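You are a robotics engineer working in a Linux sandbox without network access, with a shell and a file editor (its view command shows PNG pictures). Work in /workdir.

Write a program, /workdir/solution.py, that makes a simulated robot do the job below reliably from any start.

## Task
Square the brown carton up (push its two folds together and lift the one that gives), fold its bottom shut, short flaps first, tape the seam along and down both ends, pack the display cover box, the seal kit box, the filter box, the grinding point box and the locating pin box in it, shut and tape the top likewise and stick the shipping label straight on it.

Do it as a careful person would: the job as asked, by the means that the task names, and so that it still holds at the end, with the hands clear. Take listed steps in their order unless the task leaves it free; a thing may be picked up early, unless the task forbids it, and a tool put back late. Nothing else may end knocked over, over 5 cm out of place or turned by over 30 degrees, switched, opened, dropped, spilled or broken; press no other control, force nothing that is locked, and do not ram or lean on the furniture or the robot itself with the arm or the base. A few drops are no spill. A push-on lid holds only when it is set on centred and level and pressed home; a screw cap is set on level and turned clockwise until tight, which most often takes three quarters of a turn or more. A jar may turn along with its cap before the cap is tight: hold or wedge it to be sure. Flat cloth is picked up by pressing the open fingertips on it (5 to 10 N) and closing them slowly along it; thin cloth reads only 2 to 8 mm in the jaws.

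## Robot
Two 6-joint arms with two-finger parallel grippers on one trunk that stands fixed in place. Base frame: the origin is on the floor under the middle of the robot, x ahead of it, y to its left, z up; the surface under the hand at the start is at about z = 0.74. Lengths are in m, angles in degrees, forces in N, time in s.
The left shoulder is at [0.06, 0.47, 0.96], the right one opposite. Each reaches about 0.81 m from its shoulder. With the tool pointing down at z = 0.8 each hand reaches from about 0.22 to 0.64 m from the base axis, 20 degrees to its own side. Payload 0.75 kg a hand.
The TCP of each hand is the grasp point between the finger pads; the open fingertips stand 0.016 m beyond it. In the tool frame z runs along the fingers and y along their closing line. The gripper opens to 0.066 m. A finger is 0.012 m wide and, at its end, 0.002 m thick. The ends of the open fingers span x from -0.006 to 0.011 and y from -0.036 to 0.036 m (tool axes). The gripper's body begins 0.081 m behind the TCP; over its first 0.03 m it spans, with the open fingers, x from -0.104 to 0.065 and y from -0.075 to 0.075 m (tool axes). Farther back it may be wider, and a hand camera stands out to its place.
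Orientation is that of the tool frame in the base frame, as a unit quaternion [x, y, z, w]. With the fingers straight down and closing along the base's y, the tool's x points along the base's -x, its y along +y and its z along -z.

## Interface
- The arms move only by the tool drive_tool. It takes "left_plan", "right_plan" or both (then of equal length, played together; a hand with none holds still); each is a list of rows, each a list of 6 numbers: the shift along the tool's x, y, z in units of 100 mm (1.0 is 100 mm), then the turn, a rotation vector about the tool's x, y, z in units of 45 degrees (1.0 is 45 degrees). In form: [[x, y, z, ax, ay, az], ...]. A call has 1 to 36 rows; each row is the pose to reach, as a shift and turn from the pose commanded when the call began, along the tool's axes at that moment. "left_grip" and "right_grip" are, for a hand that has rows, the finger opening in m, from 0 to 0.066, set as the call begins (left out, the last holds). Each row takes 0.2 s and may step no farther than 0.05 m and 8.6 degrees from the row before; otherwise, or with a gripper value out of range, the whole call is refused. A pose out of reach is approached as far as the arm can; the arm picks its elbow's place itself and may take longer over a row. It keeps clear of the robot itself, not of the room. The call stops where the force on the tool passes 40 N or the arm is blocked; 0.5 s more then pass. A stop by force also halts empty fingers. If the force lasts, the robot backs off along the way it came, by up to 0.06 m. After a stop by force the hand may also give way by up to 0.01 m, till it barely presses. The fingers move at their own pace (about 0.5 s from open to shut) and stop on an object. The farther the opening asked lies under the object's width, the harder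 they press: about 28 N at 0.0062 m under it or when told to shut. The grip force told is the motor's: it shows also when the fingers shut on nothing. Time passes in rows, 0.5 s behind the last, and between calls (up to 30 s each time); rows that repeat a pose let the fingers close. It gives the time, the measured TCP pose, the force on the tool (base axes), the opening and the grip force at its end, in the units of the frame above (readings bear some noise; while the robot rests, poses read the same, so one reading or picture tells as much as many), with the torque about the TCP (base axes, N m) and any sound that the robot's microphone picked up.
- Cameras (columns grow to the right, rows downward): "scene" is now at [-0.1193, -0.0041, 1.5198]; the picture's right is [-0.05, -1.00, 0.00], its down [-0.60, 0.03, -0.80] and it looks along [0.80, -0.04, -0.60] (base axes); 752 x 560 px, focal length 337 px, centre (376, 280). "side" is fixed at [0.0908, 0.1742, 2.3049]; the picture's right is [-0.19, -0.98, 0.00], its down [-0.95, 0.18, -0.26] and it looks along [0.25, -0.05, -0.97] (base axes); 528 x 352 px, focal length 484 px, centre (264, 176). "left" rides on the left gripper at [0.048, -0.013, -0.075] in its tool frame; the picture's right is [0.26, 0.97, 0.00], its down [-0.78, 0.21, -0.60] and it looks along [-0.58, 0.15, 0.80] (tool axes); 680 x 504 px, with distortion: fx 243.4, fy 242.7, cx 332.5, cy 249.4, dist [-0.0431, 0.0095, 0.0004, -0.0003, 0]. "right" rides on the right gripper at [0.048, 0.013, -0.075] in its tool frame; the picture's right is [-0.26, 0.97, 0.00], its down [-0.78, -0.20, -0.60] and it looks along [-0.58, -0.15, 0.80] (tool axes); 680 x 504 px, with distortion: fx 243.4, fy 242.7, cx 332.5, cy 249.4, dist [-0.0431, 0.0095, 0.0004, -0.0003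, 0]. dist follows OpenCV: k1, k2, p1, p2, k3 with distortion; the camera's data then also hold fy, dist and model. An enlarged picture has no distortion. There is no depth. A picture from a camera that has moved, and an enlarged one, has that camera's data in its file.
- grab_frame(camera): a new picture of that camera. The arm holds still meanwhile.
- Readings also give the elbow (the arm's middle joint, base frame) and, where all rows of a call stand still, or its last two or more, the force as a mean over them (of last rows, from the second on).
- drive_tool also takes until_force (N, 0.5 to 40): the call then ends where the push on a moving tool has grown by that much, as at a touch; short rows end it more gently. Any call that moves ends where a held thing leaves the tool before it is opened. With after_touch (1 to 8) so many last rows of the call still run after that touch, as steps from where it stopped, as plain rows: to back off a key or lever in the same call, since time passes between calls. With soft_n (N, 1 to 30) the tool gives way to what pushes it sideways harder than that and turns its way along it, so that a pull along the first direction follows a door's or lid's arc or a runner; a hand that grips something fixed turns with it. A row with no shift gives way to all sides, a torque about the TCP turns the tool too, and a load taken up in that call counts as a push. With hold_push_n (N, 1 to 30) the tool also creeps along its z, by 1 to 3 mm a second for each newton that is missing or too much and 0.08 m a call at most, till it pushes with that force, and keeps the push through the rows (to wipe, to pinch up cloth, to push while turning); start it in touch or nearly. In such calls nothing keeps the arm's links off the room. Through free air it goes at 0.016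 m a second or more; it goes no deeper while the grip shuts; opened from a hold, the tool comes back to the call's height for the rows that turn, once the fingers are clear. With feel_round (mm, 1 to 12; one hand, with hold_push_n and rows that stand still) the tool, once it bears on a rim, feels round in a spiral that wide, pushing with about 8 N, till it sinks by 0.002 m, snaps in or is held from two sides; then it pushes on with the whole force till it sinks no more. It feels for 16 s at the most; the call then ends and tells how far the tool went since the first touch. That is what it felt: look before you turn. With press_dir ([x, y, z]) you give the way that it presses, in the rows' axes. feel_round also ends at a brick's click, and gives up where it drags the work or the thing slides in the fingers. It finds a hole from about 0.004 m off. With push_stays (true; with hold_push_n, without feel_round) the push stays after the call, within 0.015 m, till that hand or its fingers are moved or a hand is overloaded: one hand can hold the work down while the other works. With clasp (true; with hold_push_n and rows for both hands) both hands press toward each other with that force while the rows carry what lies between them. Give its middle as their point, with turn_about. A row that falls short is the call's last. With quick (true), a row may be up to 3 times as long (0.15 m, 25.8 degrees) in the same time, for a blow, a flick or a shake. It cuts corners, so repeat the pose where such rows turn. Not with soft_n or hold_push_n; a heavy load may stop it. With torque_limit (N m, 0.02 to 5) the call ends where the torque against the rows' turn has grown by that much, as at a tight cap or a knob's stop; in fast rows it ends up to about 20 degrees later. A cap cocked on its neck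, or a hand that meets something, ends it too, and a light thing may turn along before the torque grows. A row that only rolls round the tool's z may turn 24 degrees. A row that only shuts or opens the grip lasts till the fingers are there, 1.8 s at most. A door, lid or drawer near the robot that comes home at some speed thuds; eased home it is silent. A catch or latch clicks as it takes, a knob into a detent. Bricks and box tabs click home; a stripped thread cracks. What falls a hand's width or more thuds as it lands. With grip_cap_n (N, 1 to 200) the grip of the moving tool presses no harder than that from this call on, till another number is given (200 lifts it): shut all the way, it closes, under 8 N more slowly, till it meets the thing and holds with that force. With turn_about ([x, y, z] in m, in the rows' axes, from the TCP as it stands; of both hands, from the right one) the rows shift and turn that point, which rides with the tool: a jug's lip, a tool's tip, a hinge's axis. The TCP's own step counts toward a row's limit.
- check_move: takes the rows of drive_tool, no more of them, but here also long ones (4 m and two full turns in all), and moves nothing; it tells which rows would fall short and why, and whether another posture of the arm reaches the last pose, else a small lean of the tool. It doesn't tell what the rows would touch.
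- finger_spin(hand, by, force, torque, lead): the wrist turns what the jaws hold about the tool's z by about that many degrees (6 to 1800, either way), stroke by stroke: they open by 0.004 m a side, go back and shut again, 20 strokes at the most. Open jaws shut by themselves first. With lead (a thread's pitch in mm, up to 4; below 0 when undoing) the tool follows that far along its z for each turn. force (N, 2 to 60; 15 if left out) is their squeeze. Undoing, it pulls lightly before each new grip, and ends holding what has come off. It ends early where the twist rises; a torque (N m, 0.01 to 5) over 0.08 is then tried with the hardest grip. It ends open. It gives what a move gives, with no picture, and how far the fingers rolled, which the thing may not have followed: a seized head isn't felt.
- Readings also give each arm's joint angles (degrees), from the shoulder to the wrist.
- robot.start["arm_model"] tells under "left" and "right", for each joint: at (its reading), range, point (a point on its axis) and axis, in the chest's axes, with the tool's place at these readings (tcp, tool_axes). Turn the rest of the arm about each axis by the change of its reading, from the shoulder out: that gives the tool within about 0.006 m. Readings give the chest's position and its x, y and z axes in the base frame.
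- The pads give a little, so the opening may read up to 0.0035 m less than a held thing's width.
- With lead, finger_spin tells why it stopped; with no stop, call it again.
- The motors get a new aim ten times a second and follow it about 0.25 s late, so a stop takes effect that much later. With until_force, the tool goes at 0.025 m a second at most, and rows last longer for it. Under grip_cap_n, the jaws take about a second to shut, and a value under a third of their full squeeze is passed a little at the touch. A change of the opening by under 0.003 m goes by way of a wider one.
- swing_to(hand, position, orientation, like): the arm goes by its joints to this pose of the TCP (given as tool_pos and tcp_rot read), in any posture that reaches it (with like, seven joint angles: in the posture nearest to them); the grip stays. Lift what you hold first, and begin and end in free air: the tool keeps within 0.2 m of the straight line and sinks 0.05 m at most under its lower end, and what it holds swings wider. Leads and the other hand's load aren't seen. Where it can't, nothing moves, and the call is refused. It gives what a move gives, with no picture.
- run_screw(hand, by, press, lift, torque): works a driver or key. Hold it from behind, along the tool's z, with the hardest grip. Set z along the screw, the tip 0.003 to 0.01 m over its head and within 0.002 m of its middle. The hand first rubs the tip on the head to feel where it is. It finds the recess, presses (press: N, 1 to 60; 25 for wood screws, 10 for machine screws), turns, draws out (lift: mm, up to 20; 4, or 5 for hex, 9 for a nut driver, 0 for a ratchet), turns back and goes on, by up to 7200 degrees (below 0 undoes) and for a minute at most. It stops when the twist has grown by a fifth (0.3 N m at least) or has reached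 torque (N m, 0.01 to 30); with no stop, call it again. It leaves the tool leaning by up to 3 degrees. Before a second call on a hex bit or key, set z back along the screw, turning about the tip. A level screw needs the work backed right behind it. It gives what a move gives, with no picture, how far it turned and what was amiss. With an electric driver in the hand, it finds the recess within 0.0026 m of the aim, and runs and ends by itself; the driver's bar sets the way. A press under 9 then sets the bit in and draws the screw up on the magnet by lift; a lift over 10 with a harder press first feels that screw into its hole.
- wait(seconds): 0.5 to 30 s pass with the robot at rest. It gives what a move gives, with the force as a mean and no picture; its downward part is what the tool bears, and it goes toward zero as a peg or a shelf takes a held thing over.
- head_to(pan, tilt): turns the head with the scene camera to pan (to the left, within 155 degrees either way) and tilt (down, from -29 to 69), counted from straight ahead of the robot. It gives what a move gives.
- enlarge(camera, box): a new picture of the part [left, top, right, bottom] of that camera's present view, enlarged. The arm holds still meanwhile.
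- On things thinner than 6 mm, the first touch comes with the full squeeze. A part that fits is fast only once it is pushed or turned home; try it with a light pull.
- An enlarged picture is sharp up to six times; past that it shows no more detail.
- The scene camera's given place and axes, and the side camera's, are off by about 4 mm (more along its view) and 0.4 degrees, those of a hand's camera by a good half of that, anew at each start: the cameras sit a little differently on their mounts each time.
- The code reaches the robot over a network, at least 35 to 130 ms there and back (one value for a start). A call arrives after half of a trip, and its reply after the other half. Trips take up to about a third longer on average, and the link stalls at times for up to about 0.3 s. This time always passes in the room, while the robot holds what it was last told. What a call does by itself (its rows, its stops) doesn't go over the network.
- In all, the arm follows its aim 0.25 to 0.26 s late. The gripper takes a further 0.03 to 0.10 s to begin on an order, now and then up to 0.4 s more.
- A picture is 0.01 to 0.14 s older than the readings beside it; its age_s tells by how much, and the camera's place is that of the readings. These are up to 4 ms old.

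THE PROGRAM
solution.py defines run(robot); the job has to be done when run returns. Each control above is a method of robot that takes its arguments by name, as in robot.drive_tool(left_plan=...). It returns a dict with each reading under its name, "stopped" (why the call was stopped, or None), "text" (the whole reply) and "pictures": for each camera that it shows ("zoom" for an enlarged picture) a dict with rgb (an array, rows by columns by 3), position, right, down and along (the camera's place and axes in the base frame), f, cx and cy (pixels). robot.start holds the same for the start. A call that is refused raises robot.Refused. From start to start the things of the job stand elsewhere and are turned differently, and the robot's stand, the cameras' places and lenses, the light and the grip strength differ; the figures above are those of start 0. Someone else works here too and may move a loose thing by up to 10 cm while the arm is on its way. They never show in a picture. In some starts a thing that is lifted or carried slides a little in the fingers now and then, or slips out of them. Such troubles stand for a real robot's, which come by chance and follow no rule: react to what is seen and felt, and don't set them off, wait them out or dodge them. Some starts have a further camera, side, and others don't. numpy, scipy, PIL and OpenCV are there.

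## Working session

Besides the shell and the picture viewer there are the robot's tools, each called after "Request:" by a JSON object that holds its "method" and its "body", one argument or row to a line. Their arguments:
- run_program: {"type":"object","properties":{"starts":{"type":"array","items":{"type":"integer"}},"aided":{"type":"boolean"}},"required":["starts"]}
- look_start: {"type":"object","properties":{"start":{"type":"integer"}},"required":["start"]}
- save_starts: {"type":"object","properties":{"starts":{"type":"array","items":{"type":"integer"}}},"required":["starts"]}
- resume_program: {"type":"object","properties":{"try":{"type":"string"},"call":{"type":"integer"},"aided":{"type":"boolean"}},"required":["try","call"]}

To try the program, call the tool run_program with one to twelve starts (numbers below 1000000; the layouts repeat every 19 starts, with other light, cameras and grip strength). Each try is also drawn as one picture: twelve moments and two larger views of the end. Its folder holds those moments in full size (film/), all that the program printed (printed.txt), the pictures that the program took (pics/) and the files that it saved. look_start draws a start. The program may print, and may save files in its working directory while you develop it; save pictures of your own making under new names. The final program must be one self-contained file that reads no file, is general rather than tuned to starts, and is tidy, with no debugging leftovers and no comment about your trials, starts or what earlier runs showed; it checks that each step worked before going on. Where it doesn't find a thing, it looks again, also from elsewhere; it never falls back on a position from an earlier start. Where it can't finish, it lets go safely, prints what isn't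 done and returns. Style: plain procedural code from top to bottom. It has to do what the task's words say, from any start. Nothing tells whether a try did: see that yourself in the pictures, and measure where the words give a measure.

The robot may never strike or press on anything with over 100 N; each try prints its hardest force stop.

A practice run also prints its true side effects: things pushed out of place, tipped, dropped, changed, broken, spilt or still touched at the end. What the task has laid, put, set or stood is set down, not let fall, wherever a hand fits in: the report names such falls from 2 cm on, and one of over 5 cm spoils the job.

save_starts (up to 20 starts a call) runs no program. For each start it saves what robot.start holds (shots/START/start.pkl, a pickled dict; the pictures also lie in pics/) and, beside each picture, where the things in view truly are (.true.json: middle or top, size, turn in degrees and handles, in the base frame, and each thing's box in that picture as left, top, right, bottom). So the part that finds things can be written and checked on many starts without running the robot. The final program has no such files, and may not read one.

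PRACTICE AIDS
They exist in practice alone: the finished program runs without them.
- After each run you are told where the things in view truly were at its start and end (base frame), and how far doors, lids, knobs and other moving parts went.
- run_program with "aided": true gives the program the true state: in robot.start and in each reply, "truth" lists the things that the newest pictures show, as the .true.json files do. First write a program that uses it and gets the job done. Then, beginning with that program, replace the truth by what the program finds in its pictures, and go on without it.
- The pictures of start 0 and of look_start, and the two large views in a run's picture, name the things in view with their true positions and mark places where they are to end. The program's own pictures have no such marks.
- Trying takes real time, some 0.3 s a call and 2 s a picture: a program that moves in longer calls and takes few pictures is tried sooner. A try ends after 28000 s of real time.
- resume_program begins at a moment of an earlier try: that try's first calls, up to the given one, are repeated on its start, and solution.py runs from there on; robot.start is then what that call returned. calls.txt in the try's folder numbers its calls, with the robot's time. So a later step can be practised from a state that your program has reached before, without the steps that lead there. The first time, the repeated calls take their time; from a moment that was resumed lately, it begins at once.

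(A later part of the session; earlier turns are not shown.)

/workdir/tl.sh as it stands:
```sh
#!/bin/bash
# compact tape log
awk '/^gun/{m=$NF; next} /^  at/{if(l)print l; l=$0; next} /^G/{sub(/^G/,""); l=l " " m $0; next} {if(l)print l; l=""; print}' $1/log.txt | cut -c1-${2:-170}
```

Request:
{"method": "run_program", "body": {
  "starts": [22,31,27,19,20,23,24,25],
  "aided": true
}}

```text
start 22: the program ran to its end; ended at 491 s after 405 calls; force stops 0; side effects: pk carton is still touched; picture: runs/080_start22/film.png
truly, at the start (base frame, m): brown carton middle [0.462, 0.083, 0.742], turned -81.0 degrees; display cover box middle [0.542, 0.395, 0.752], turned 147.0 degrees; brown carton inside top [0.418, 0.076, 0.818], turned -81.0 degrees; seal kit box middle [0.595, 0.288, 0.752], turned -13.0 degrees; filter box middle [0.68, 0.16, 0.758], turned 85.0 degrees; grinding point box middle [0.583, 0.532, 0.751], turned -148.0 degrees; locating pin box middle [0.517, -0.459, 0.754], turned -40.0 degrees; shipping label middle [0.709, 0.37, 0.815], turned -80.0 degrees; brown carton back bottom flap middle [0.396, -0.079, 0.751], turned to 0.0 degrees (shut 90.0, open 0.0); brown carton front bottom flap middle [0.374, 0.069, 0.742], turned to 0.0 degrees (shut 90.0, open 0.0); brown carton left bottom flap middle [0.373, 0.105, 0.748], turned to 0.0 degrees (shut 90.0, open 0.0); brown carton back wall middle [0.484, -0.066, 0.751], turned to 178.0 degrees (shut 90.0, open 0.0); brown carton left wall middle [0.457, 0.117, 0.748], turned to 2.0 degrees (shut 90.0, open 0.0); brown carton back top flap middle [0.572, -0.052, 0.751], turned to 0.0 degrees (shut 90.0, open 0.0); brown carton front top flap middle [0.55, 0.096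, 0.742], turned to 0.0 degrees (shut 90.0, open 0.0); brown carton left top flap middle [0.54, 0.13, 0.748], turned to 0.0 degrees (shut 90.0, open 0.0)
truly, at the end (base frame, m): brown carton middle [0.247, -0.028, 0.852], turned -48.0 degrees; display cover box middle [0.542, 0.395, 0.752], turned 147.0 degrees; brown carton inside top [0.295, 0.025, 0.905], turned -48.0 degrees; seal kit box middle [0.595, 0.288, 0.752], turned -13.0 degrees; filter box middle [0.68, 0.16, 0.758], turned 85.0 degrees; grinding point box middle [0.583, 0.532, 0.751], turned -148.0 degrees; locating pin box middle [0.517, -0.459, 0.754], turned -40.0 degrees; shipping label middle [0.709, 0.37, 0.815], turned -80.0 degrees
truly, parts that move: brown carton back bottom flap turns from 90 (shut) to 0 (open) degrees: 0 at the start, 0 to 90.5 on the way, 90.3 at the end; brown carton front bottom flap turns from 90 (shut) to 0 (open) degrees: 0 at the start, -1.2 to 90.6 on the way, 90.1 at the end; brown carton left bottom flap turns from 90 (shut) to 0 (open) degrees: 0 at the start, 0 to 148.2 on the way, 90.2 at the end; brown carton back wall turns from 90 (shut) to 0 (open) degrees: 178 at the start, 45 to 178 on the way, 91.1 at the end; brown carton left wall turns from 90 (shut) to 0 (open) degrees: 2 at the start, 2 to 135 on the way, 88.9 at the end; brown carton back top flap turns from 90 (shut) to 0 (open) degrees: 0 at the start, -3.5 to 40.1 on the way, 21.3 at the end; brown carton front top flap turns from 90 (shut) to 0 (open) degrees: 0 at the start, -0.4 to 2.3 on the way, -0.4 at the end; brown carton left top flap turns from 90 (shut) to 0 (open) degrees: 0 at the start, 0 to 0.7 on the way, 0.6 at the end

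start 31: the program ran to its end; ended at 493 s after 377 calls; force stops 0; side effects: none; picture: runs/080_start31/film.png
truly, at the start (base frame, m): brown carton middle [0.465, 0.125, 0.742], turned -90.0 degrees; display cover box middle [0.383, 0.32, 0.752], turned -40.0 degrees; brown carton inside top [0.42, 0.125, 0.818], turned -90.0 degrees; seal kit box middle [0.651, 0.262, 0.752], turned 109.0 degrees; filter box middle [0.344, 0.464, 0.758], turned -49.0 degrees; grinding point box middle [0.521, 0.486, 0.751], turned -145.0 degrees; locating pin box middle [0.466, -0.43, 0.754], turned 52.0 degrees; shipping label middle [0.6, 0.37, 0.815], turned -90.0 degrees; brown carton back bottom flap middle [0.376, -0.025, 0.751], turned to 0.0 degrees (shut 90.0, open 0.0); brown carton front bottom flap middle [0.376, 0.125, 0.742], turned to 0.0 degrees (shut 90.0, open 0.0); brown carton left bottom flap middle [0.38, 0.16, 0.748], turned to 0.0 degrees (shut 90.0, open 0.0); brown carton back wall middle [0.465, -0.025, 0.751], turned to 178.0 degrees (shut 90.0, open 0.0); brown carton left wall middle [0.465, 0.16, 0.748], turned to 2.0 degrees (shut 90.0, open 0.0); brown carton back top flap middle [0.554, -0.025, 0.751], turned to 0.0 degrees (shut 90.0, open 0.0); label feeder middle [0.626, 0.37, 0.777], turned -90.0 degrees; brown carton front top flap middle [0.554, 0.125, 0.742], turned to 0.0 degrees (shut 90.0, open 0.0)
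truly, at the end (base frame, m): brown carton middle [0.309, -0.079, 0.866], turned -39.0 degrees; display cover box middle [0.383, 0.32, 0.752], turned -40.0 degrees; brown carton inside top [0.358, -0.02, 0.911], turned -39.0 degrees; seal kit box middle [0.651, 0.262, 0.752], turned 109.0 degrees; filter box middle [0.344, 0.464, 0.758], turned -49.0 degrees; grinding point box middle [0.521, 0.486, 0.751], turned -145.0 degrees; locating pin box middle [0.466, -0.43, 0.754], turned 52.0 degrees; shipping label middle [0.6, 0.37, 0.815], turned -90.0 degrees; label feeder middle [0.626, 0.37, 0.777], turned -90.0 degrees; red tape gun middle [0.519, -0.278, 0.769], turned 7.0 degrees
truly, parts that move: brown carton back bottom flap turns from 90 (shut) to 0 (open) degrees: 0 at the start, 0 to 90.5 on the way, 90.4 at the end; brown carton front bottom flap turns from 90 (shut) to 0 (open) degrees: 0 at the start, -0.7 to 90.6 on the way, 89.9 at the end; brown carton left bottom flap turns from 90 (shut) to 0 (open) degrees: 0 at the start, 0 to 148.4 on the way, 91.1 at the end; brown carton back wall turns from 90 (shut) to 0 (open) degrees: 178 at the start, 45 to 178 on the way, 91.5 at the end; brown carton left wall turns from 90 (shut) to 0 (open) degrees: 2 at the start, 2 to 135 on the way, 88.5 at the end; brown carton back top flap turns from 90 (shut) to 0 (open) degrees: 0 at the start, -2.6 to 7.5 on the way, 7.5 at the end; brown carton front top flap turns from 90 (shut) to 0 (open) degrees: 0 at the start, 0 to 2.7 on the way, 0.2 at the end; brown carton left top flap turns from 90 (shut) to 0 (open) degrees: 0 at the start, 0 to 0 on the way, -0 at the end

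start 27: the program ran to its end; ended at 426 s after 319 calls; force stops 6, the hardest at 57 N; side effects: none; picture: runs/080_start27/film.png
truly, at the start (base frame, m): brown carton middle [0.326, 0.074, 0.742], turned -93.0 degrees; display cover box middle [0.287, 0.354, 0.752], turned 143.0 degrees; brown carton inside top [0.281, 0.077, 0.818], turned -93.0 degrees; seal kit box middle [0.412, 0.31, 0.752], turned 110.0 degrees; filter box middle [0.281, 0.502, 0.758], turned 167.0 degrees; grinding point box middle [0.397, 0.41, 0.751], turned 158.0 degrees; locating pin box middle [0.263, -0.501, 0.754], turned 116.0 degrees; shipping label middle [0.521, 0.345, 0.815], turned -65.0 degrees; brown carton front bottom flap middle [0.237, 0.08, 0.742], turned to 0.0 degrees (shut 90.0, open 0.0); brown carton left wall middle [0.328, 0.109, 0.748], turned to 2.0 degrees (shut 90.0, open 0.0); brown carton back wall middle [0.317, -0.075, 0.751], turned to 178.0 degrees (shut 90.0, open 0.0); brown carton left bottom flap middle [0.243, 0.115, 0.748], turned to 0.0 degrees (shut 90.0, open 0.0); brown carton back bottom flap middle [0.228, -0.07, 0.751], turned to 0.0 degrees (shut 90.0, open 0.0); brown carton front top flap middle [0.414, 0.069, 0.742], turned to 0.0 degrees (shut 90.0, open 0.0); brown carton left top flap middle [0.413, 0.104, 0.748], turned to 0.0 degrees (shut 90.0, open 0.0); brown carton back top flap middle [0.405, -0.081, 0.751], turned to 0.0 degrees (shut 90.0, open 0.0)
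truly, at the end (base frame, m): brown carton middle [0.353, -0.062, 0.792], turned 154.0 degrees; display cover box middle [0.288, 0.355, 0.752], turned 145.0 degrees; brown carton inside top [0.387, 0.007, 0.748], turned 154.0 degrees; seal kit box middle [0.412, 0.31, 0.752], turned 110.0 degrees; filter box middle [0.281, 0.502, 0.758], turned 167.0 degrees; grinding point box middle [0.397, 0.41, 0.751], turned 158.0 degrees; locating pin box middle [0.263, -0.501, 0.754], turned 116.0 degrees; shipping label middle [0.521, 0.345, 0.815], turned -65.0 degrees; red tape gun middle [0.456, -0.337, 0.769], turned 2.0 degrees; label feeder middle [0.544, 0.357, 0.777], turned -65.0 degrees
truly, parts that move: brown carton front bottom flap turns from 90 (shut) to 0 (open) degrees: 0 at the start, -0.6 to 90.4 on the way, 90.2 at the end; brown carton left wall turns from 90 (shut) to 0 (open) degrees: 2 at the start, 2 to 135 on the way, 90.6 at the end; brown carton back wall turns from 90 (shut) to 0 (open) degrees: 178 at the start, 45 to 178 on the way, 89.4 at the end; brown carton left bottom flap turns from 90 (shut) to 0 (open) degrees: 0 at the start, 0 to 148.4 on the way, 89.9 at the end; brown carton back bottom flap turns from 90 (shut) to 0 (open) degrees: 0 at the start, 0 to 90.3 on the way, 90.1 at the end; brown carton front top flap turns from 90 (shut) to 0 (open) degrees: 0 at the start, -114.3 to 4.2 on the way, -64.9 at the end; brown carton left top flap turns from 90 (shut) to 0 (open) degrees: 0 at the start, 0 to 0 on the way, -0 at the end; brown carton back top flap turns from 90 (shut) to 0 (open) degrees: 0 at the start, -112.5 to 0.7 on the way, -63.8 at the end

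start 19: the program ran to its end; ended at 637 s after 477 calls; force stops 0; side effects: pk label is still touched; picture: runs/080_start19/film.png
truly, at the start (base frame, m): brown carton middle [0.477, 0.098, 0.742], turned -82.0 degrees; display cover box middle [0.477, 0.328, 0.752], turned 59.0 degrees; brown carton inside top [0.433, 0.092, 0.818], turned -82.0 degrees; seal kit box middle [0.451, 0.477, 0.752], turned -38.0 degrees; filter box middle [0.571, 0.459, 0.758], turned 168.0 degrees; grinding point box middle [0.515, 0.562, 0.751], turned -122.0 degrees; locating pin box middle [0.475, -0.473, 0.754], turned -141.0 degrees; shipping label middle [0.674, 0.413, 0.815], turned -101.0 degrees; brown carton back bottom flap middle [0.41, -0.063, 0.751], turned to 0.0 degrees (shut 90.0, open 0.0); brown carton front bottom flap middle [0.389, 0.086, 0.742], turned to 0.0 degrees (shut 90.0, open 0.0); brown carton left bottom flap middle [0.388, 0.121, 0.748], turned to 0.0 degrees (shut 90.0, open 0.0); brown carton back wall middle [0.498, -0.051, 0.751], turned to 178.0 degrees (shut 90.0, open 0.0); brown carton left wall middle [0.472, 0.133, 0.748], turned to 2.0 degrees (shut 90.0, open 0.0); brown carton left top flap middle [0.557, 0.144, 0.748], turned to 0.0 degrees (shut 90.0, open 0.0); brown carton back top flap middle [0.586, -0.038, 0.751], turned to 0.0 degrees (shut 90.0, open 0.0); brown carton front top flap middle [0.565, 0.11, 0.742], turned to 0.0 degrees (shut 90.0, open 0.0)
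truly, at the end (base frame, m): brown carton middle [0.357, -0.057, 0.792], turned 157.0 degrees; display cover box middle [0.392, 0.02, 0.755], turned 64.0 degrees; brown carton inside top [0.387, 0.013, 0.748], turned 157.0 degrees; seal kit box middle [0.461, 0.0, 0.76], turned -116.0 degrees; filter box middle [0.403, 0.047, 0.785], turned 64.0 degrees; grinding point box middle [0.333, 0.053, 0.758], turned -116.0 degrees; locating pin box middle [0.378, -0.014, 0.781], turned -22.0 degrees; shipping label middle [0.619, 0.425, 0.986], turned -103.0 degrees; label feeder middle [0.7, 0.407, 0.777], turned -102.0 degrees; red tape gun middle [0.603, -0.308, 0.769], turned 5.0 degrees
truly, parts that move: brown carton back bottom flap turns from 90 (shut) to 0 (open) degrees: 0 at the start, 0 to 90.5 on the way, 90 at the end; brown carton front bottom flap turns from 90 (shut) to 0 (open) degrees: 0 at the start, -0.8 to 90.6 on the way, 90 at the end; brown carton left bottom flap turns from 90 (shut) to 0 (open) degrees: 0 at the start, 0 to 148.5 on the way, 89.7 at the end; brown carton back wall turns from 90 (shut) to 0 (open) degrees: 178 at the start, 45 to 178 on the way, 91.2 at the end; brown carton left wall turns from 90 (shut) to 0 (open) degrees: 2 at the start, 2 to 135 on the way, 88.8 at the end; brown carton left top flap turns from 90 (shut) to 0 (open) degrees: 0 at the start, 0 to 150.7 on the way, 94.3 at the end; brown carton back top flap turns from 90 (shut) to 0 (open) degrees: 0 at the start, -118.4 to 90.6 on the way, 90.6 at the end; brown carton front top flap turns from 90 (shut) to 0 (open) degrees: 0 at the start, -115.7 to 90.9 on the way, 90.5 at the end

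start 20: the program ran to its end; ended at 1066 s after 809 calls; force stops 0; side effects: none; picture: runs/080_start20/film.png
truly, at the start (base frame, m): brown carton middle [0.489, 0.167, 0.742], turned -87.0 degrees; display cover box middle [0.549, 0.441, 0.752], turned 48.0 degrees; brown carton inside top [0.444, 0.165, 0.818], turned -87.0 degrees; seal kit box middle [0.703, 0.211, 0.752], turned 19.0 degrees; filter box middle [0.455, 0.586, 0.758], turned 146.0 degrees; grinding point box middle [0.44, 0.333, 0.751], turned 132.0 degrees; locating pin box middle [0.478, -0.398, 0.754], turned -130.0 degrees; shipping label middle [0.673, 0.417, 0.815], turned -80.0 degrees; brown carton back bottom flap middle [0.408, 0.013, 0.751], turned to 0.0 degrees (shut 90.0, open 0.0); brown carton front bottom flap middle [0.4, 0.163, 0.742], turned to 0.0 degrees (shut 90.0, open 0.0); brown carton back wall middle [0.497, 0.018, 0.751], turned to 178.0 degrees (shut 90.0, open 0.0); brown carton left bottom flap middle [0.402, 0.198, 0.748], turned to 0.0 degrees (shut 90.0, open 0.0); brown carton left wall middle [0.487, 0.202, 0.748], turned to 2.0 degrees (shut 90.0, open 0.0); brown carton back top flap middle [0.585, 0.022, 0.751], turned to 0.0 degrees (shut 90.0, open 0.0); brown carton front top flap middle [0.577, 0.172, 0.742], turned to 0.0 degrees (shut 90.0, open 0.0); brown carton left top flap middle [0.572, 0.207, 0.748], turned to 0.0 degrees (shut 90.0, open 0.0)
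truly, at the end (base frame, m): brown carton middle [0.39, -0.059, 0.792], turned 156.0 degrees; display cover box middle [0.425, 0.011, 0.755], turned 65.0 degrees; brown carton inside top [0.421, 0.011, 0.748], turned 156.0 degrees; seal kit box middle [0.491, -0.002, 0.76], turned -24.0 degrees; filter box middle [0.438, 0.042, 0.785], turned 65.0 degrees; grinding point box middle [0.369, 0.05, 0.758], turned 66.0 degrees; locating pin box middle [0.412, -0.024, 0.781], turned -26.0 degrees; shipping label middle [0.673, 0.417, 0.815], turned -80.0 degrees; label feeder middle [0.699, 0.421, 0.777], turned -80.0 degrees
truly, parts that move: brown carton back bottom flap turns from 90 (shut) to 0 (open) degrees: 0 at the start, 0 to 90.4 on the way, 90 at the end; brown carton front bottom flap turns from 90 (shut) to 0 (open) degrees: 0 at the start, 0 to 90.4 on the way, 90 at the end; brown carton back wall turns from 90 (shut) to 0 (open) degrees: 178 at the start, 45 to 178 on the way, 90 at the end; brown carton left bottom flap turns from 90 (shut) to 0 (open) degrees: 0 at the start, 0 to 149.1 on the way, 89.7 at the end; brown carton left wall turns from 90 (shut) to 0 (open) degrees: 2 at the start, 2 to 135 on the way, 90 at the end; brown carton back top flap turns from 90 (shut) to 0 (open) degrees: 0 at the start, -115.7 to 90.5 on the way, 90.3 at the end; brown carton front top flap turns from 90 (shut) to 0 (open) degrees: 0 at the start, -112.8 to 90.5 on the way, 90 at the end; brown carton left top flap turns from 90 (shut) to 0 (open) degrees: 0 at the start, 0 to 150.8 on the way, 91.5 at the end

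start 23: the program ran to its end; ended at 415 s after 376 calls; force stops 0; side effects: pk gun on the floor; picture: runs/080_start23/film.png
truly, at the start (base frame, m): brown carton middle [0.43, 0.108, 0.742], turned -76.0 degrees; display cover box middle [0.411, 0.339, 0.752], turned 91.0 degrees; brown carton inside top [0.387, 0.097, 0.818], turned -76.0 degrees; seal kit box middle [0.406, 0.563, 0.752], turned 169.0 degrees; filter box middle [0.53, 0.32, 0.758], turned -117.0 degrees; grinding point box middle [0.512, 0.51, 0.751], turned -171.0 degrees; locating pin box middle [0.477, -0.409, 0.754], turned 41.0 degrees; shipping label middle [0.695, 0.338, 0.815], turned -82.0 degrees; brown carton left wall middle [0.422, 0.142, 0.748], turned to 2.0 degrees (shut 90.0, open 0.0); brown carton left top flap middle [0.505, 0.162, 0.748], turned to 0.0 degrees (shut 90.0, open 0.0); brown carton left bottom flap middle [0.34, 0.122, 0.748], turned to 0.0 degrees (shut 90.0, open 0.0); brown carton front top flap middle [0.517, 0.129, 0.742], turned to 0.0 degrees (shut 90.0, open 0.0); brown carton front bottom flap middle [0.344, 0.087, 0.742], turned to 0.0 degrees (shut 90.0, open 0.0); label feeder middle [0.721, 0.342, 0.777], turned -82.0 degrees; red tape gun middle [0.571, -0.255, 0.769], turned 4.0 degrees
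truly, at the end (base frame, m): brown carton middle [0.363, -0.094, 0.866], turned -21.0 degrees; display cover box middle [0.411, 0.339, 0.752], turned 91.0 degrees; brown carton inside top [0.391, -0.023, 0.911], turned -21.0 degrees; seal kit box middle [0.406, 0.563, 0.752], turned 169.0 degrees; filter box middle [0.53, 0.32, 0.758], turned -117.0 degrees; grinding point box middle [0.512, 0.51, 0.751], turned -171.0 degrees; locating pin box middle [0.477, -0.409, 0.754], turned 41.0 degrees; shipping label middle [0.695, 0.338, 0.815], turned -82.0 degrees
truly, parts that move: brown carton left wall turns from 90 (shut) to 0 (open) degrees: 2 at the start, 2 to 135 on the way, 89.5 at the end; brown carton left top flap turns from 90 (shut) to 0 (open) degrees: 0 at the start, 0 to 0.9 on the way, 0.2 at the end; brown carton left bottom flap turns from 90 (shut) to 0 (open) degrees: 0 at the start, 0 to 148.4 on the way, 90.3 at the end; brown carton front top flap turns from 90 (shut) to 0 (open) degrees: 0 at the start, 0 to 3.9 on the way, 0.5 at the end; brown carton front bottom flap turns from 90 (shut) to 0 (open) degrees: 0 at the start, -1 to 90.3 on the way, 90 at the end; brown carton back bottom flap turns from 90 (shut) to 0 (open) degrees: 0 at the start, 0 to 90.4 on the way, 90.3 at the end; brown carton back wall turns from 90 (shut) to 0 (open) degrees: 178 at the start, 45 to 178 on the way, 90.5 at the end; brown carton back top flap turns from 90 (shut) to 0 (open) degrees: 0 at the start, -4.9 to 1.6 on the way, 1.6 at the end

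start 24: the program ran to its end; ended at 699 s after 506 calls; force stops 0; side effects: pk label is still touched; picture: runs/080_start24/film.png
truly, at the start (base frame, m): brown carton middle [0.395, 0.077, 0.742], turned -82.0 degrees; display cover box middle [0.472, 0.318, 0.752], turned -164.0 degrees; brown carton inside top [0.351, 0.07, 0.818], turned -82.0 degrees; seal kit box middle [0.378, 0.443, 0.752], turned 110.0 degrees; filter box middle [0.346, 0.322, 0.758], turned 103.0 degrees; grinding point box middle [0.402, 0.533, 0.751], turned 24.0 degrees; locating pin box middle [0.34, -0.448, 0.754], turned -9.0 degrees; shipping label middle [0.682, 0.29, 0.815], turned -117.0 degrees; brown carton back bottom flap middle [0.328, -0.085, 0.751], turned to 0.0 degrees (shut 90.0, open 0.0); brown carton front bottom flap middle [0.307, 0.064, 0.742], turned to 0.0 degrees (shut 90.0, open 0.0); brown carton left bottom flap middle [0.306, 0.099, 0.748], turned to 0.0 degrees (shut 90.0, open 0.0); brown carton back wall middle [0.416, -0.072, 0.751], turned to 178.0 degrees (shut 90.0, open 0.0); brown carton left wall middle [0.39, 0.111, 0.748], turned to 2.0 degrees (shut 90.0, open 0.0); brown carton left top flap middle [0.474, 0.124, 0.748], turned to 0.0 degrees (shut 90.0, open 0.0); brown carton back top flap middle [0.504, -0.059, 0.751], turned to 0.0 degrees (shut 90.0, open 0.0); brown carton front top flap middle [0.483, 0.089, 0.742], turned to 0.0 degrees (shut 90.0, open 0.0)
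truly, at the end (base frame, m): brown carton middle [0.346, -0.053, 0.792], turned 157.0 degrees; display cover box middle [0.382, 0.023, 0.755], turned -112.0 degrees; brown carton inside top [0.376, 0.017, 0.748], turned 157.0 degrees; filter box middle [0.393, 0.047, 0.785], turned 67.0 degrees; grinding point box middle [0.325, 0.056, 0.758], turned -112.0 degrees; locating pin box middle [0.362, -0.018, 0.781], turned -26.0 degrees; shipping label middle [0.629, 0.317, 0.987], turned -117.0 degrees; label feeder middle [0.705, 0.278, 0.777], turned -117.0 degrees; brown carton back wall middle [0.409, 0.087, 0.792], turned to 88.9 degrees (shut 90.0, open 0.0); brown carton back top flap middle [0.394, 0.052, 0.843], turned to 90.3 degrees (shut 90.0, open 0.0); red tape gun middle [0.543, -0.294, 0.769], turned -9.0 degrees; brown carton left top flap middle [0.446, -0.012, 0.839], turned to 90.7 degrees (shut 90.0, open 0.0); brown carton right top flap middle [0.31, 0.045, 0.839], turned to 90.4 degrees (shut 90.0, open 0.0); brown carton back bottom flap middle [0.394, 0.052, 0.742], turned to 90.0 degrees (shut 90.0, open 0.0); brown carton left wall middle [0.48, -0.027, 0.792], turned to 91.1 degrees (shut 90.0, open 0.0)
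truly, parts that move: brown carton back bottom flap turns from 90 (shut) to 0 (open) degrees: 0 at the start, 0 to 90.3 on the way, 90 at the end; brown carton front bottom flap turns from 90 (shut) to 0 (open) degrees: 0 at the start, 0 to 90.3 on the way, 90 at the end; brown carton left bottom flap turns from 90 (shut) to 0 (open) degrees: 0 at the start, 0 to 148.5 on the way, 89.7 at the end; brown carton back wall turns from 90 (shut) to 0 (open) degrees: 178 at the start, 45 to 178 on the way, 88.9 at the end; brown carton left wall turns from 90 (shut) to 0 (open) degrees: 2 at the start, 2 to 135 on the way, 91.1 at the end; brown carton left top flap turns from 90 (shut) to 0 (open) degrees: 0 at the start, 0 to 149.7 on the way, 90.7 at the end; brown carton back top flap turns from 90 (shut) to 0 (open) degrees: 0 at the start, -117 to 90.4 on the way, 90.3 at the end; brown carton front top flap turns from 90 (shut) to 0 (open) degrees: 0 at the start, -114.9 to 90.4 on the way, 90.2 at the end

start 25: the program ran to its end; ended at 357 s after 273 calls; force stops 0; side effects: none; picture: runs/080_start25/film.png
truly, at the start (base frame, m): brown carton middle [0.465, 0.125, 0.742], turned -90.0 degrees; display cover box middle [0.365, 0.35, 0.752], turned -90.0 degrees; brown carton inside top [0.42, 0.125, 0.818], turned -90.0 degrees; seal kit box middle [0.402, 0.515, 0.752], turned 23.0 degrees; filter box middle [0.654, 0.24, 0.758], turned 138.0 degrees; grinding point box middle [0.444, 0.39, 0.751], turned 73.0 degrees; locating pin box middle [0.373, -0.477, 0.754], turned 142.0 degrees; shipping label middle [0.6, 0.37, 0.815], turned -90.0 degrees; brown carton back bottom flap middle [0.376, -0.025, 0.751], turned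 to 0.0 degrees (shut 90.0, open 0.0); brown carton front bottom flap middle [0.376, 0.125, 0.742], turned to 0.0 degrees (shut 90.0, open 0.0); brown carton back wall middle [0.465, -0.025, 0.751], turned to 178.0 degrees (shut 90.0, open 0.0); brown carton left bottom flap middle [0.38, 0.16, 0.748], turned to 0.0 degrees (shut 90.0, open 0.0); brown carton left wall middle [0.465, 0.16, 0.748], turned to 2.0 degrees (shut 90.0, open 0.0); brown carton back top flap middle [0.554, -0.025, 0.751], turned to 0.0 degrees (shut 90.0, open 0.0); brown carton front top flap middle [0.554, 0.125, 0.742], turned to 0.0 degrees (shut 90.0, open 0.0); brown carton left top flap middle [0.55, 0.16, 0.748], turned to 0.0 degrees (shut 90.0, open 0.0)
truly, at the end (base frame, m): brown carton middle [0.407, 0.1, 0.866], turned -19.0 degrees; display cover box middle [0.365, 0.35, 0.752], turned -90.0 degrees; brown carton inside top [0.433, 0.173, 0.911], turned -19.0 degrees; seal kit box middle [0.402, 0.515, 0.752], turned 23.0 degrees; filter box middle [0.654, 0.24, 0.758], turned 138.0 degrees; grinding point box middle [0.444, 0.39, 0.751], turned 73.0 degrees; locating pin box middle [0.373, -0.477, 0.754], turned 142.0 degrees; shipping label middle [0.6, 0.37, 0.815], turned -90.0 degrees; brown carton back bottom flap middle [0.455, 0.218, 0.944], turned to 45.1 degrees (shut 90.0, open 0.0); brown carton back wall middle [0.464, 0.243, 0.866], turned to 92.6 degrees (shut 90.0, open 0.0); brown carton left bottom flap middle [0.366, 0.195, 0.913], turned to 90.2 degrees (shut 90.0, open 0.0); brown carton left wall middle [0.33, 0.209, 0.866], turned to 87.4 degrees (shut 90.0, open 0.0); label feeder middle [0.626, 0.37, 0.777], turned -90.0 degrees; brown carton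 back top flap middle [0.464, 0.242, 0.778], turned to 1.3 degrees (shut 90.0, open 0.0); red tape gun middle [0.505, -0.275, 0.769], turned 7.0 degrees; brown carton left top flap middle [0.33, 0.209, 0.782], turned to -0.0 degrees (shut 90.0, open 0.0)
truly, parts that move: brown carton back bottom flap turns from 90 (shut) to 0 (open) degrees: 0 at the start, 0 to 90.3 on the way, 45.1 at the end; brown carton front bottom flap turns from 90 (shut) to 0 (open) degrees: 0 at the start, -40.2 to 1.5 on the way, -19.9 at the end; brown carton back wall turns from 90 (shut) to 0 (open) degrees: 178 at the start, 45 to 178 on the way, 92.6 at the end; brown carton left bottom flap turns from 90 (shut) to 0 (open) degrees: 0 at the start, 0 to 147.5 on the way, 90.2 at the end; brown carton left wall turns from 90 (shut) to 0 (open) degrees: 2 at the start, 2 to 135 on the way, 87.4 at the end; brown carton back top flap turns from 90 (shut) to 0 (open) degrees: 0 at the start, 0 to 1.8 on the way, 1.3 at the end; brown carton front top flap turns from 90 (shut) to 0 (open) degrees: 0 at the start, -2.1 to 1.8 on the way, 1.7 at the end; brown carton left top flap turns from 90 (shut) to 0 (open) degrees: 0 at the start, 0 to 0 on the way, -0 at the end
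```

```bash
cd /workdir; for s in 22 31 27 19 20 23 24 25; do echo "== $s"; grep -E "^MARK (squar|shutting|taping|packing|label)|TAPED|FAILED|near wall|Stopped|STOP|REFUSED|LABEL|SHORT|white [0-9]" runs/080_start$s/log.txt | cut -c1-130 | sed 's/^MARK //' | tr '\n' ';'; echo; done
```

```text
== 22
squaring up 144 t 176.2;shutting the bottom 190 t 261.9;FAR END FAILED;TAPED False;near wall -0.052 True;TAPED False;FAR END FAILED;TAPED False;FAR END FAILED;TAPED False;Stopped: the tape does not hold. Not done: taping the bottom, packing, shutting the top, taping the top, labelling.;
== 31
squaring up 88 t 110.2;shutting the bottom 132 t 195.4;near wall -0.04 True;TAPED False;FAR END FAILED;TAPED False;FAR END FAILED;TAPED False;near wall -0.052 False;TAPED False;Stopped: the tape does not hold. Not done: taping the bottom, packing, shutting the top, taping the top, labelling.;
== 27
squaring up 88 t 107.0;shutting the bottom 134 t 193.0;near wall -0.04 True;TAPED True;taping the bottom 230 t 308.0;STOP 260 drive_tool stopped in row 3 (left hand): the force on the tool passed its limit at 56 N (the readings are from after the ;  SHORT 260 ['stopped in row 3 (left hand): the force on the tool passed its limit at 56 N (the readings are from after the stop);;STOP 271 drive_tool stopped in row 3 (left hand): the force on the tool passed its limit at 53 N (the readings are from after the ;  SHORT 271 ['stopped in row 3 (left hand): the force on the tool passed its limit at 53 N (the readings are from after the stop);;STOP 281 drive_tool stopped in row 3 (left hand): the force on the tool passed its limit at 46 N (the readings are from after the ;  SHORT 281 ['stopped in row 3 (left hand): the force on the tool passed its limit at 46 N (the readings are from after the stop);;STOP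 291 drive_tool stopped in row 3 (left hand): the force on the tool passed its limit at 54 N (the readings are from after the ;  SHORT 291 ['stopped in row 3 (left hand): the force on the tool passed its limit at 54 N (the readings are from after the stop);;STOP 301 drive_tool stopped in row 3 (left hand): the force on the tool passed its limit at 57 N (the readings are from after the ;  SHORT 301 ['stopped in row 3 (left hand): the force on the tool passed its limit at 57 N (the readings are from after the stop);;STOP 312 drive_tool stopped in row 3 (left hand): the force on the tool passed its limit at 56 N (the readings are from after the ;  SHORT 312 ['stopped in row 3 (left hand): the force on the tool passed its limit at 56 N (the readings are from after the stop);;Stopped: the display cover box cannot be packed. Not done: packing, shutting the top, taping the top, labelling.;
== 19
squaring up 89 t 105.3;shutting the bottom 134 t 188.9;near wall -0.034 True;TAPED True;taping the bottom 225 t 299.4;STOP 327 drive_tool stopped in row 7 (right hand): the held thing left the tool; the commanded pose is now the measured one;  SHORT 327 ['stopped in row 7 (right hand): the held thing left the tool; the commanded pose is now the measured one'];packing 345 t 461.6;shutting the top 371 t 514.4;near wall -0.034 True;TAPED True;taping the top 462 t 624.0;REFUSED it found no way there; nothing moved [  68.   16.  117. -101.   41. -143.] [0.3651 0.0672 0.9505];REFUSED it found no way there; nothing moved [-17.  -8. 107.  -0.  81. -17.] [0.36 0.56 1.02];Stopped: the left arm finds no way. Not done: labelling.;REFUSED it found no way there; nothing moved [-17.  -8. 107.  -0.  81. -17.] [0.36 0.56 1.02];REFUSED it found no way there; nothing moved [-17.  -8. 107.  -0.  81. -17.]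 [0.36 0.56 1.02];
== 20
squaring up 104 t 127.1;shutting the bottom 146 t 209.8;near wall -0.052 False;TAPED False;FAR END FAILED;TAPED False;near wall -0.052 False;TAPED False;near wall -0.052 True;TAPED True;taping the bottom 437 t 558.4;STOP 528 drive_tool stopped in row 7 (left hand): the held thing left the tool; the commanded pose is now the measured one;  SHORT 528 ['stopped in row 7 (left hand): the held thing left the tool; the commanded pose is now the measured one'];packing 565 t 737.1;shutting the top 591 t 790.4;near wall -0.052 False;TAPED False;FAR END FAILED;TAPED False;FAR END FAILED;TAPED False;FAR END FAILED;TAPED False;Stopped: the tape does not hold. Not done: taping the top, labelling.;
== 23
squaring up 88 t 101.6;shutting the bottom 132 t 183.7;near wall -0.034 True;TAPED False;near wall -0.052 True;TAPED False;  SHORT 293 ['right hand out of reach, approached as far as the arm can: row 1 (row 1: joint 4 at its end (1 is at the shoulder); ;  SHORT 296 ['right hand out of reach, approached as far as the arm can: row 1 (row 1: joint 4 at its end (1 is at the shoulder); ;  SHORT 298 ['right hand out of reach, approached as far as the arm can: row 1 (row 1: joint 4 at its end (1 is at the shoulder); ;  SHORT 300 ['right hand out of reach, approached as far as the arm can: row 1 (row 1: joint 4 at its end (1 is at the shoulder); ;  SHORT 302 ['right hand out of reach, approached as far as the arm can: row 1 (row 1: joint 4 at its end (1 is at the shoulder); ;  SHORT 304 ['right hand out of reach, approached as far as the arm can: row 1 (row 1: joint 4 at its end (1 is at the shoulder); ;  SHORT 306 ['right hand out of reach, approached as far as the arm can: row 1 (row 1: joint 4 at its end (1 is at the shoulder); ;  SHORT 308 ['right hand out of reach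, approached as far as the arm can: row 1 (row 1: joint 4 at its end (1 is at the shoulder); ;  SHORT 310 ['right hand out of reach, approached as far as the arm can: row 1 (row 1: joint 4 at its end (1 is at the shoulder); ;  SHORT 311 ['right hand out of reach, approached as far as the arm can: row 1 (row 1: joint 4 at its end (1 is at the shoulder); ;  SHORT 313 ['right hand out of reach, approached as far as the arm can: row 1 (row 1: joint 4 at its end (1 is at the shoulder); ;  SHORT 315 ['right hand out of reach, approached as far as the arm can: row 1 (row 1: joint 4 at its end (1 is at the shoulder); ;  SHORT 316 ['right hand out of reach, approached as far as the arm can: row 1 (row 1: joint 4 at its end (1 is at the shoulder); ;  SHORT 319 ['right hand out of reach, approached as far as the arm can: row 1 (row 1: joint 4 at its end (1 is at the shoulder); ;  SHORT 321 ['right hand out of reach, approached as far as the arm can: row 1 (row 1: joint 4 at its end (1 is at the shoulder); ;  SHORT 323 ['right hand out of reach, approached as far as the arm can: row 1 (row 1: joint 4 at its end (1 is at the shoulder); ;  SHORT 325 ['right hand out of reach, approached as far as the arm can: row 1 (row 1: joint 4 at its end (1 is at the shoulder); ;FAR END FAILED;  SHORT 327 ['right hand out of reach, approached as far as the arm can: row 1 (row 1: joint 4 at its end (1 is at the shoulder); ;TAPED False;  SHORT 329 ['right hand out of reach, approached as far as the arm can: row 1 (row 1: joint 4 at its end (1 is at the shoulder); ;  SHORT 332 ['right hand out of reach, approached as far as the arm can: row 1 (row 1: joint 4 at its end (1 is at the shoulder); ;  SHORT 334 ['right hand out of reach, approached as far as the arm can: row 1 (row 1: joint 4 at its end (1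 is at the shoulder); ;  SHORT 336 ['right hand out of reach, approached as far as the arm can: row 1 (row 1: joint 4 at its end (1 is at the shoulder); ;  SHORT 338 ['right hand out of reach, approached as far as the arm can: row 1 (row 1: joint 4 at its end (1 is at the shoulder); ;  SHORT 340 ['right hand out of reach, approached as far as the arm can: row 1 (row 1: joint 4 at its end (1 is at the shoulder); ;  SHORT 342 ['right hand out of reach, approached as far as the arm can: row 1 (row 1: joint 4 at its end (1 is at the shoulder); ;  SHORT 344 ['right hand out of reach, approached as far as the arm can: row 1 (row 1: joint 4 at its end (1 is at the shoulder); ;  SHORT 346 ['right hand out of reach, approached as far as the arm can: row 1 (row 1: joint 4 at its end (1 is at the shoulder); ;  SHORT 347 ['right hand out of reach, approached as far as the arm can: row 1 (row 1: joint 4 at its end (1 is at the shoulder); ;  SHORT 349 ['right hand out of reach, approached as far as the arm can: row 1 (row 1: joint 4 at its end (1 is at the shoulder); ;  SHORT 351 ['right hand out of reach, approached as far as the arm can: row 1 (row 1: joint 4 at its end (1 is at the shoulder); ;  SHORT 352 ['right hand out of reach, approached as far as the arm can: row 1 (row 1: joint 4 at its end (1 is at the shoulder); ;  SHORT 355 ['right hand out of reach, approached as far as the arm can: row 1 (row 1: joint 4 at its end (1 is at the shoulder); ;  SHORT 357 ['right hand out of reach, approached as far as the arm can: row 1 (row 1: joint 4 at its end (1 is at the shoulder); ;  SHORT 359 ['right hand out of reach, approached as far as the arm can: row 1 (row 1: joint 4 at its end (1 is at the shoulder); ;  SHORT 361 ['right hand out of reach, approached as far as the arm can: row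 1 (row 1: joint 4 at its end (1 is at the shoulder); ;FAR END FAILED;  SHORT 363 ['right hand out of reach, approached as far as the arm can: row 1 (row 1: joint 4 at its end (1 is at the shoulder); ;TAPED False;  SHORT 365 ['right hand out of reach, approached as far as the arm can: row 1 (row 1: joint 4 at its end (1 is at the shoulder); ;  SHORT 366 ['right hand out of reach, approached as far as the arm can: row 1 (row 1: joint 4 at its end (1 is at the shoulder); ;Stopped: the tape does not hold. Not done: taping the bottom, packing, shutting the top, taping the top, labelling.;
== 24
squaring up 89 t 110.6;shutting the bottom 133 t 196.7;near wall -0.04 True;TAPED True;taping the bottom 227 t 315.2;packing 338 t 479.8;shutting the top 364 t 535.0;FAR END FAILED;TAPED False;near wall -0.04 True;TAPED True;taping the top 491 t 685.6;REFUSED it found no way there; nothing moved [  68.   14.  119. -104.   41. -141.] [0.3588 0.0717 0.9505];REFUSED it found no way there; nothing moved [-17.  -8. 107.  -0.  81. -17.] [0.36 0.56 1.02];Stopped: the left arm finds no way. Not done: labelling.;REFUSED it found no way there; nothing moved [-17.  -8. 107.  -0.  81. -17.] [0.36 0.56 1.02];REFUSED it found no way there; nothing moved [-17.  -8. 107.  -0.  81. -17.] [0.36 0.56 1.02];
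== 25
squaring up 88 t 109.4;shutting the bottom 130 t 193.5;FAR END FAILED;TAPED False;FAR END FAILED;TAPED False;FAR END FAILED;Stopped: the carton is not to be seen. Not done: taping the bottom, packing, shutting the top, taping the top, labelling.;
```

```bash
cd /workdir; for s in 22 31; do echo "== $s"; ./tl.sh runs/080_start$s 128 | sed -n '/MARK shutting the bottom/,$p' | grep -v "^ C=\|hub off" | head -52; done
```

```text
== 22
MARK shutting the bottom 190 t 261.9
match [  0.3687  -0.024  -18.3711  -1.7052  89.9893  90.0199  90.362   90.1282] 0.238
match [-0.0035  0.001   0.      0.      0.      2.021 ] 0.462
MARK gun 204 t 281.9
 0.31 h -151 -14 24 r83 y-2 n-6 | -152 -17 29 r83 y-1 n-6 | tw-1 dr49 0.42 s -161 -16 26 r81 y-5 n-6 | -152 -17 29 r83 y-1 n-6 |
  at -145 -27 -> -148 -23  0.3 h -149 -1 -29 r83 y-0 n-3 | -139 -2 -27 r86 y3 n-2 | tw-5 dr50
  at -126 -27 -> -106 -29 rip 0.24 h -116 1 -26 r83 y-4 n-1 | -118 -4 -30 r82 y-1 n-1 | tw-9 dr49
  at -126 -27 -> -110 -29 rip 0.29 h -118 -1 -29 r83 y-3 n-1 | -119 -3 -34 r82 y-1 n-0 | tw-13 dr48
  at -126 -34 -> -116 -38  0.29 h -122 -0 -40 r83 y-2 n-1 | -119 -1 -42 r84 y0 n-0 | tw-15 dr47
  at -126 -40 -> -121 -40  0.29 h -124 -0 -41 r83 y-1 n-2 | -121 -2 -42 r84 y2 n-1 | tw-16 dr47
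  at -126 -46 -> -124 -44  0.29 h -125 -0 -44 r83 y-0 n-2 | -122 -1 -45 r84 y3 n-1 | tw-17 dr47
  at -126 -52 -> -126 -51  0.3 h -127 -1 -53 r83 y0 n-2 | -120 1 -52 r85 y1 n-1 | tw-17 dr47
  at -126 -27 -> -125 -24 rip
  at -126 -5 -> -124 -8 rip 0.31 h -126 1 -8 r84 y-0 n-2 | -117 1 -7 r86 y3 n-1 | tw-17 dr47
  at -126 -2 -> -126 -4  0.31 h -126 -0 -4 r82 y0 n-2 | -118 -1 -2 r84 y4 n-2 | tw-17 dr47
  at -126 13 -> -123 13 
  at -96 16 -> -88 14  0.29 h -66 -16 12 r89 y7 n-4 | -52 -10 19 r93 y6 n-3 | tw-7 dr49 0.37 s -65 -12 12 r89 y8 n-4 | -51 -13 1
  at -94 12 -> -75 12 snap, rip 0.29 h -73 -6 12 r80 y-0 n-3 | -56 -3 18 r85 y0 n-1 | tw-6 dr49
  at -70 12 -> -64 12 rip 0.3 h -63 1 11 r76 y-0 n-1 | -47 3 16 r80 y-1 n-1 | tw-6 dr48
  at -45 12 -> -39 11 rip 0.3 h -40 0 11 r75 y-1 n-2 | -22 3 15 r80 y-1 n-1 | tw-6 dr48
  at -45 60 -> -44 59  0.31 h -44 1 59 r75 y-0 n-2 | -26 3 64 r79 y-1 n-1 | tw-6 dr48
FAR END FAILED
   240 heard: snap
match [  0.3691  -0.0246 -18.6071  -1.5664  90.0335  89.9903  90.0457  90.0642] 0.233
TAPED False
MARK taped 241 t 317.4
 0.32 h -146 2 26 r81 y-1 n-1 | -129 1 33 r86 y-1 n-1 | tw-6 dr47 0.44 s -146 0 28 r81 y-0 n-2 | -132 1 33 r85 y-1 n-1 | tw-6 dr
  at -145 -27 -> -145 -26  0.31 h -145 -0 -28 r81 y-0 n-2 | -127 3 -22 r86 y-3 n-1 | tw-6 dr48
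  at -126 -27 -> -112 -26 rip 0.24 h -126 5 -24 r78 y-4 n0 | -118 -6 -24 r81 y-1 n-2 | tw-12 dr45
  at -126 -27 -> -118 -26  0.28 h -129 0 -26 r79 y-3 n-1 | -119 -6 -25 r82 y0 n-2 | tw-16 dr45
  at -126 -34 -> -127 -31  0.3 h -130 -2 -31 r80 y-0 n-2 | -117 -4 -29 r84 y1 n-2 | tw-17 dr45
  at -126 -40 -> -129 -37 rip 0.31 h -131 0 -38 r80 y0 n-2 | -119 -2 -36 r85 y1 n-2 | tw-17 dr45
  at -126 -27 -> -130 -28 rip
  at -126 -5 -> -129 -5 rip 0.32 h -131 -0 -4 r80 y-0 n-2 | -118 -3 -2 r85 y2 n-2 | tw-18 dr45
  at -126 -2 -> -131 0  0.33 h -131 1 -0 r79 y0 n-2 | -117 -1 3 r84 y3 n-2 | tw-17 dr45
  at -126 13 -> -128 15 
  at -96 16 -> -90 17 rip 0.29 h -72 -10 13 r85 y5 n-3 | -51 -5 22 r92 y5 n-2 | tw-9 dr46 0.36 s -67 -5 14 r86 y3 n-3 | -51 -5 2
  at -94 12 -> -77 12 rip 0.28 h -71 -4 11 r79 y1 n-2 | -52 -2 18 r84 y2 n-1 | tw-8 dr45
  at -70 12 -> -61 11 rip 0.3 h -60 1 11 r76 y-0 n-2 | -41 2 17 r82 y1 n-1 | tw-8 dr45
  at -45 12 -> -39 10 rip 0.31 h -38 2 10 r76 y-0 n-1 | -21 3 16 r81 y-0 n-1 | tw-8 dr44
match [  0.3761  -0.0217 -18.8593  -0.8821  90.0247  90.0244  90.24    90.0404] 0.288
MARK aside 271 t 347.5
  at -15 12 -> -7 8 rip
  at 15 12 -> 22 8 rip
  at 40 12 -> 48 8 rip
  at 65 12 -> 73 8 rip 0.29 h 73 4 8 r76 y-1 n-1 | 92 5 14 r81 y0 n-1 | tw-8 dr44
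  at 90 12 -> 88 9 rip 0.29 h 89 4 9 r75 y-0 n-1 | 108 5 13 r80 y-0 n-1 | tw-7 dr44
  at 90 12 -> 94 12  0.29 h 94 11 13 r50 y0 n2 | 110 8 11 r54 y1 n-0 | tw-8 dr40
  at 90 12 -> 93 6  0.32 h 90 17 15 r28 y1 n3 | 102 9 10 r31 y-0 n0 | tw-12 dr36
  at 106 12 -> 105 12  0.3 h 104 5 16 r29 y-2 n-1 | 116 -1 10 r33 y-2 n-3 | tw-13 dr36
  at 116 14 -> 116 14  0.26 h 126 -2 -3 r36 y1 n-4 | 144 -8 -8 r40 y0 n-6 | tw-6 dr35
  at 130 10 -> 129 10  0.28 h 128 -2 10 r30 y-2 n-1 | 146 -5 3 r34 y-3 n-3 | tw-6 dr35
== 31
MARK shutting the bottom 132 t 195.4
match [  0.3895  -0.0378 -29.1352  -1.1109  90.0044  90.0494  89.7954  89.5238] 0.266
match [-0.0027  0.001   0.      0.      0.      4.1719] 0.492
MARK gun 145 t 215.8
 0.29 h -151 2 22 r89 y-2 n-2 | -139 -4 25 r92 y2 n-3 | tw-2 dr45 0.47 s -145 -3 25 r91 y2 n-4 | -139 -4 25 r92 y2 n-3 | tw2 dr4
  at -145 -27 -> -146 -24  0.3 h -146 -3 -24 r90 y0 n-3 | -138 -5 -24 r92 y2 n-2 | tw3 dr47
  at -126 -27 -> -105 -27 rip 0.28 h -119 3 -26 r87 y-4 n-1 | -120 2 -32 r86 y-4 n1 | tw-3 dr46
  at -126 -27 -> -109 -26  0.3 h -124 3 -28 r86 y-5 n-0 | -119 4 -32 r87 y-5 n2 | tw-9 dr44
  at -126 -34 -> -122 -35 rip 0.3 h -126 4 -38 r89 y-1 n-0 | -119 8 -39 r91 y-3 n2 | tw-11 dr43
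  at -126 -27 -> -125 -30 rip
  at -126 -5 -> -124 -6 rip 0.31 h -125 2 -5 r90 y0 n-1 | -118 4 -6 r92 y-1 n0 | tw-11 dr42
  at -126 -2 -> -125 -2  0.31 h -126 -2 -4 r88 y0 n-2 | -118 2 -5 r90 y-1 n-0 | tw-12 dr43
  at -126 13 -> -116 15 
  at -96 16 -> -89 15  0.32 h -77 -9 14 r93 y3 n-3 | -65 -2 18 r95 y1 n-1 | tw-6 dr44 0.43 s -72 -3 16 r94 y2 n-2 | -65 -2 18 r9
  at -94 12 -> -85 8 rip 0.3 h -61 -2 13 r92 y6 n-1 | -53 0 15 r93 y2 n-0 | tw4 dr42
  at -70 12 -> -58 13  0.31 h -56 0 13 r76 y-0 n-2 | -48 0 13 r78 y-1 n-1 | tw4 dr41
  at -45 12 -> -39 13 rip 0.3 h -42 5 13 r74 y-1 n-1 | -36 4 13 r75 y-2 n-0 | tw3 dr40
match [  0.3908  -0.0378 -29.3852  -0.8942  89.977   89.9998  90.33    89.7657] 0.291
MARK aside 174 t 247.7
  at -15 12 -> -11 12 rip
  at 15 12 -> 19 12 rip
  at 40 12 -> 48 12 rip
  at 65 12 -> 68 12 rip 0.3 h 64 6 13 r74 y-1 n-0 | 73 3 13 r75 y0 n0 | tw2 dr38
  at 90 12 -> 87 12 rip 0.31 h 86 4 12 r74 y-0 n-1 | 94 5 13 r76 y-1 n-0 | tw2 dr37
  at 90 12 -> 96 10  0.29 h 92 5 14 r49 y-1 n-0 | 100 5 11 r50 y-1 n1 | tw0 dr36
  at 90 12 -> 94 4  0.28 h 87 11 14 r27 y-0 n2 | 93 7 10 r28 y-0 n1 | tw-4 dr32
  at 106 12 -> 105 10 rip 0.3 h 102 3 15 r29 y-2 n-0 | 111 3 9 r31 y-1 n0 | tw-6 dr32
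  at 116 14 -> 117 19  0.28 h 137 -4 -4 r39 y1 n-6 | 150 -3 -9 r42 y0 n-4 | tw4 dr32
  at 130 10 -> 132 9  0.3 h 132 -1 9 r30 y-2 n-1 | 142 1 3 r32 y-3 n-0 | tw4 dr33
  at 126 -6 -> 125 -6  0.3 h 125 1 -6 r30 y-1 n-1 | 136 3 -12 r33 y-2 n1 | tw4 dr33
  at 126 -6 -> 115 -3  0.31 h 124 2 -13 r33 y1 n-2 | 134 4 -19 r35 y1 n-1 | tw9 dr32
  at 126 -6 -> 117 -3  0.3 h 125 3 -12 r33 y2 n-2 | 134 5 -17 r35 y2 n-1 | tw13 dr31
  at 126 -6 -> 117 -4 rip 0.22 h 122 2 -13 r32 y1 n-2 | 135 7 -20 r35 y1 n-0 | tw17 dr30
  at 126 -27 -> 117 -24 rip 0.21 h 122 -3 -31 r32 y-0 n-2 | 134 9 -38 r34 y1 n-0 | tw20 dr29
  at 126 -27 -> 119 -27  0.22 h 123 1 -33 r31 y0 n-2 | 134 12 -39 r33 y2 n0 | tw22 dr29
  at 126 -34 -> 122 -33  0.24 h 122 1 -33 r29 y-1 n-1 | 134 12 -39 r31 y0 n1 | tw22 dr28
  at 126 -40 -> 122 -37 rip 0.25 h 122 -0 -37 r29 y-2 n-1 | 134 11 -44 r31 y0 n1 | tw22 dr28
near wall -0.04 True
  at 126 -40 -> 122 -38 
  at 126 -40 -> 122 -38 
   210 heard: snap
  at 126 -40 -> 124 -38 snap
  at 160 -40 -> 162 -40 
  at 170 50 -> 169 51  0.22 h 139 -9 62 r51 y-8 n-1 | 152 -7 60 r54 y-9 n-1 | tw11 dr32
match [  0.393   -0.0355 -29.1968  -0.9149  89.9742  89.9841  89.8846  89.9293] 0.267
tape shows [1.04 1.05 1.07 1.08 1.1  1.12 1.14 1.15 1.17 1.18 1.19 1.22 1.22]
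TAPED False
MARK taped 216 t 292.1
 0.28 h -154 -5 23 r87 y-3 n-4 | -143 -7 26 r91 y-2 n-4 | tw8 dr34 0.46 s -153 -5 24 r88 y-2 n-4 | -144 -7 26 r90 y-2 n-4 | tw8 
  at -145 -27 -> -145 -28  0.28 h -144 -1 -28 r90 y0 n-2 | -135 -2 -26 r92 y1 n-2 | tw9 dr34
  at -126 -27 -> -90 -25  0.19 h -90 -9 -25 r93 y-1 n-2 | -119 -13 -31 r84 y-2 n-3 | tw9 dr34
  at -126 -27 -> -90 -25  0.2 h -90 -8 -25 r93 y-1 n-2 | -120 -13 -31 r84 y-2 n-3 | tw9 dr34
```

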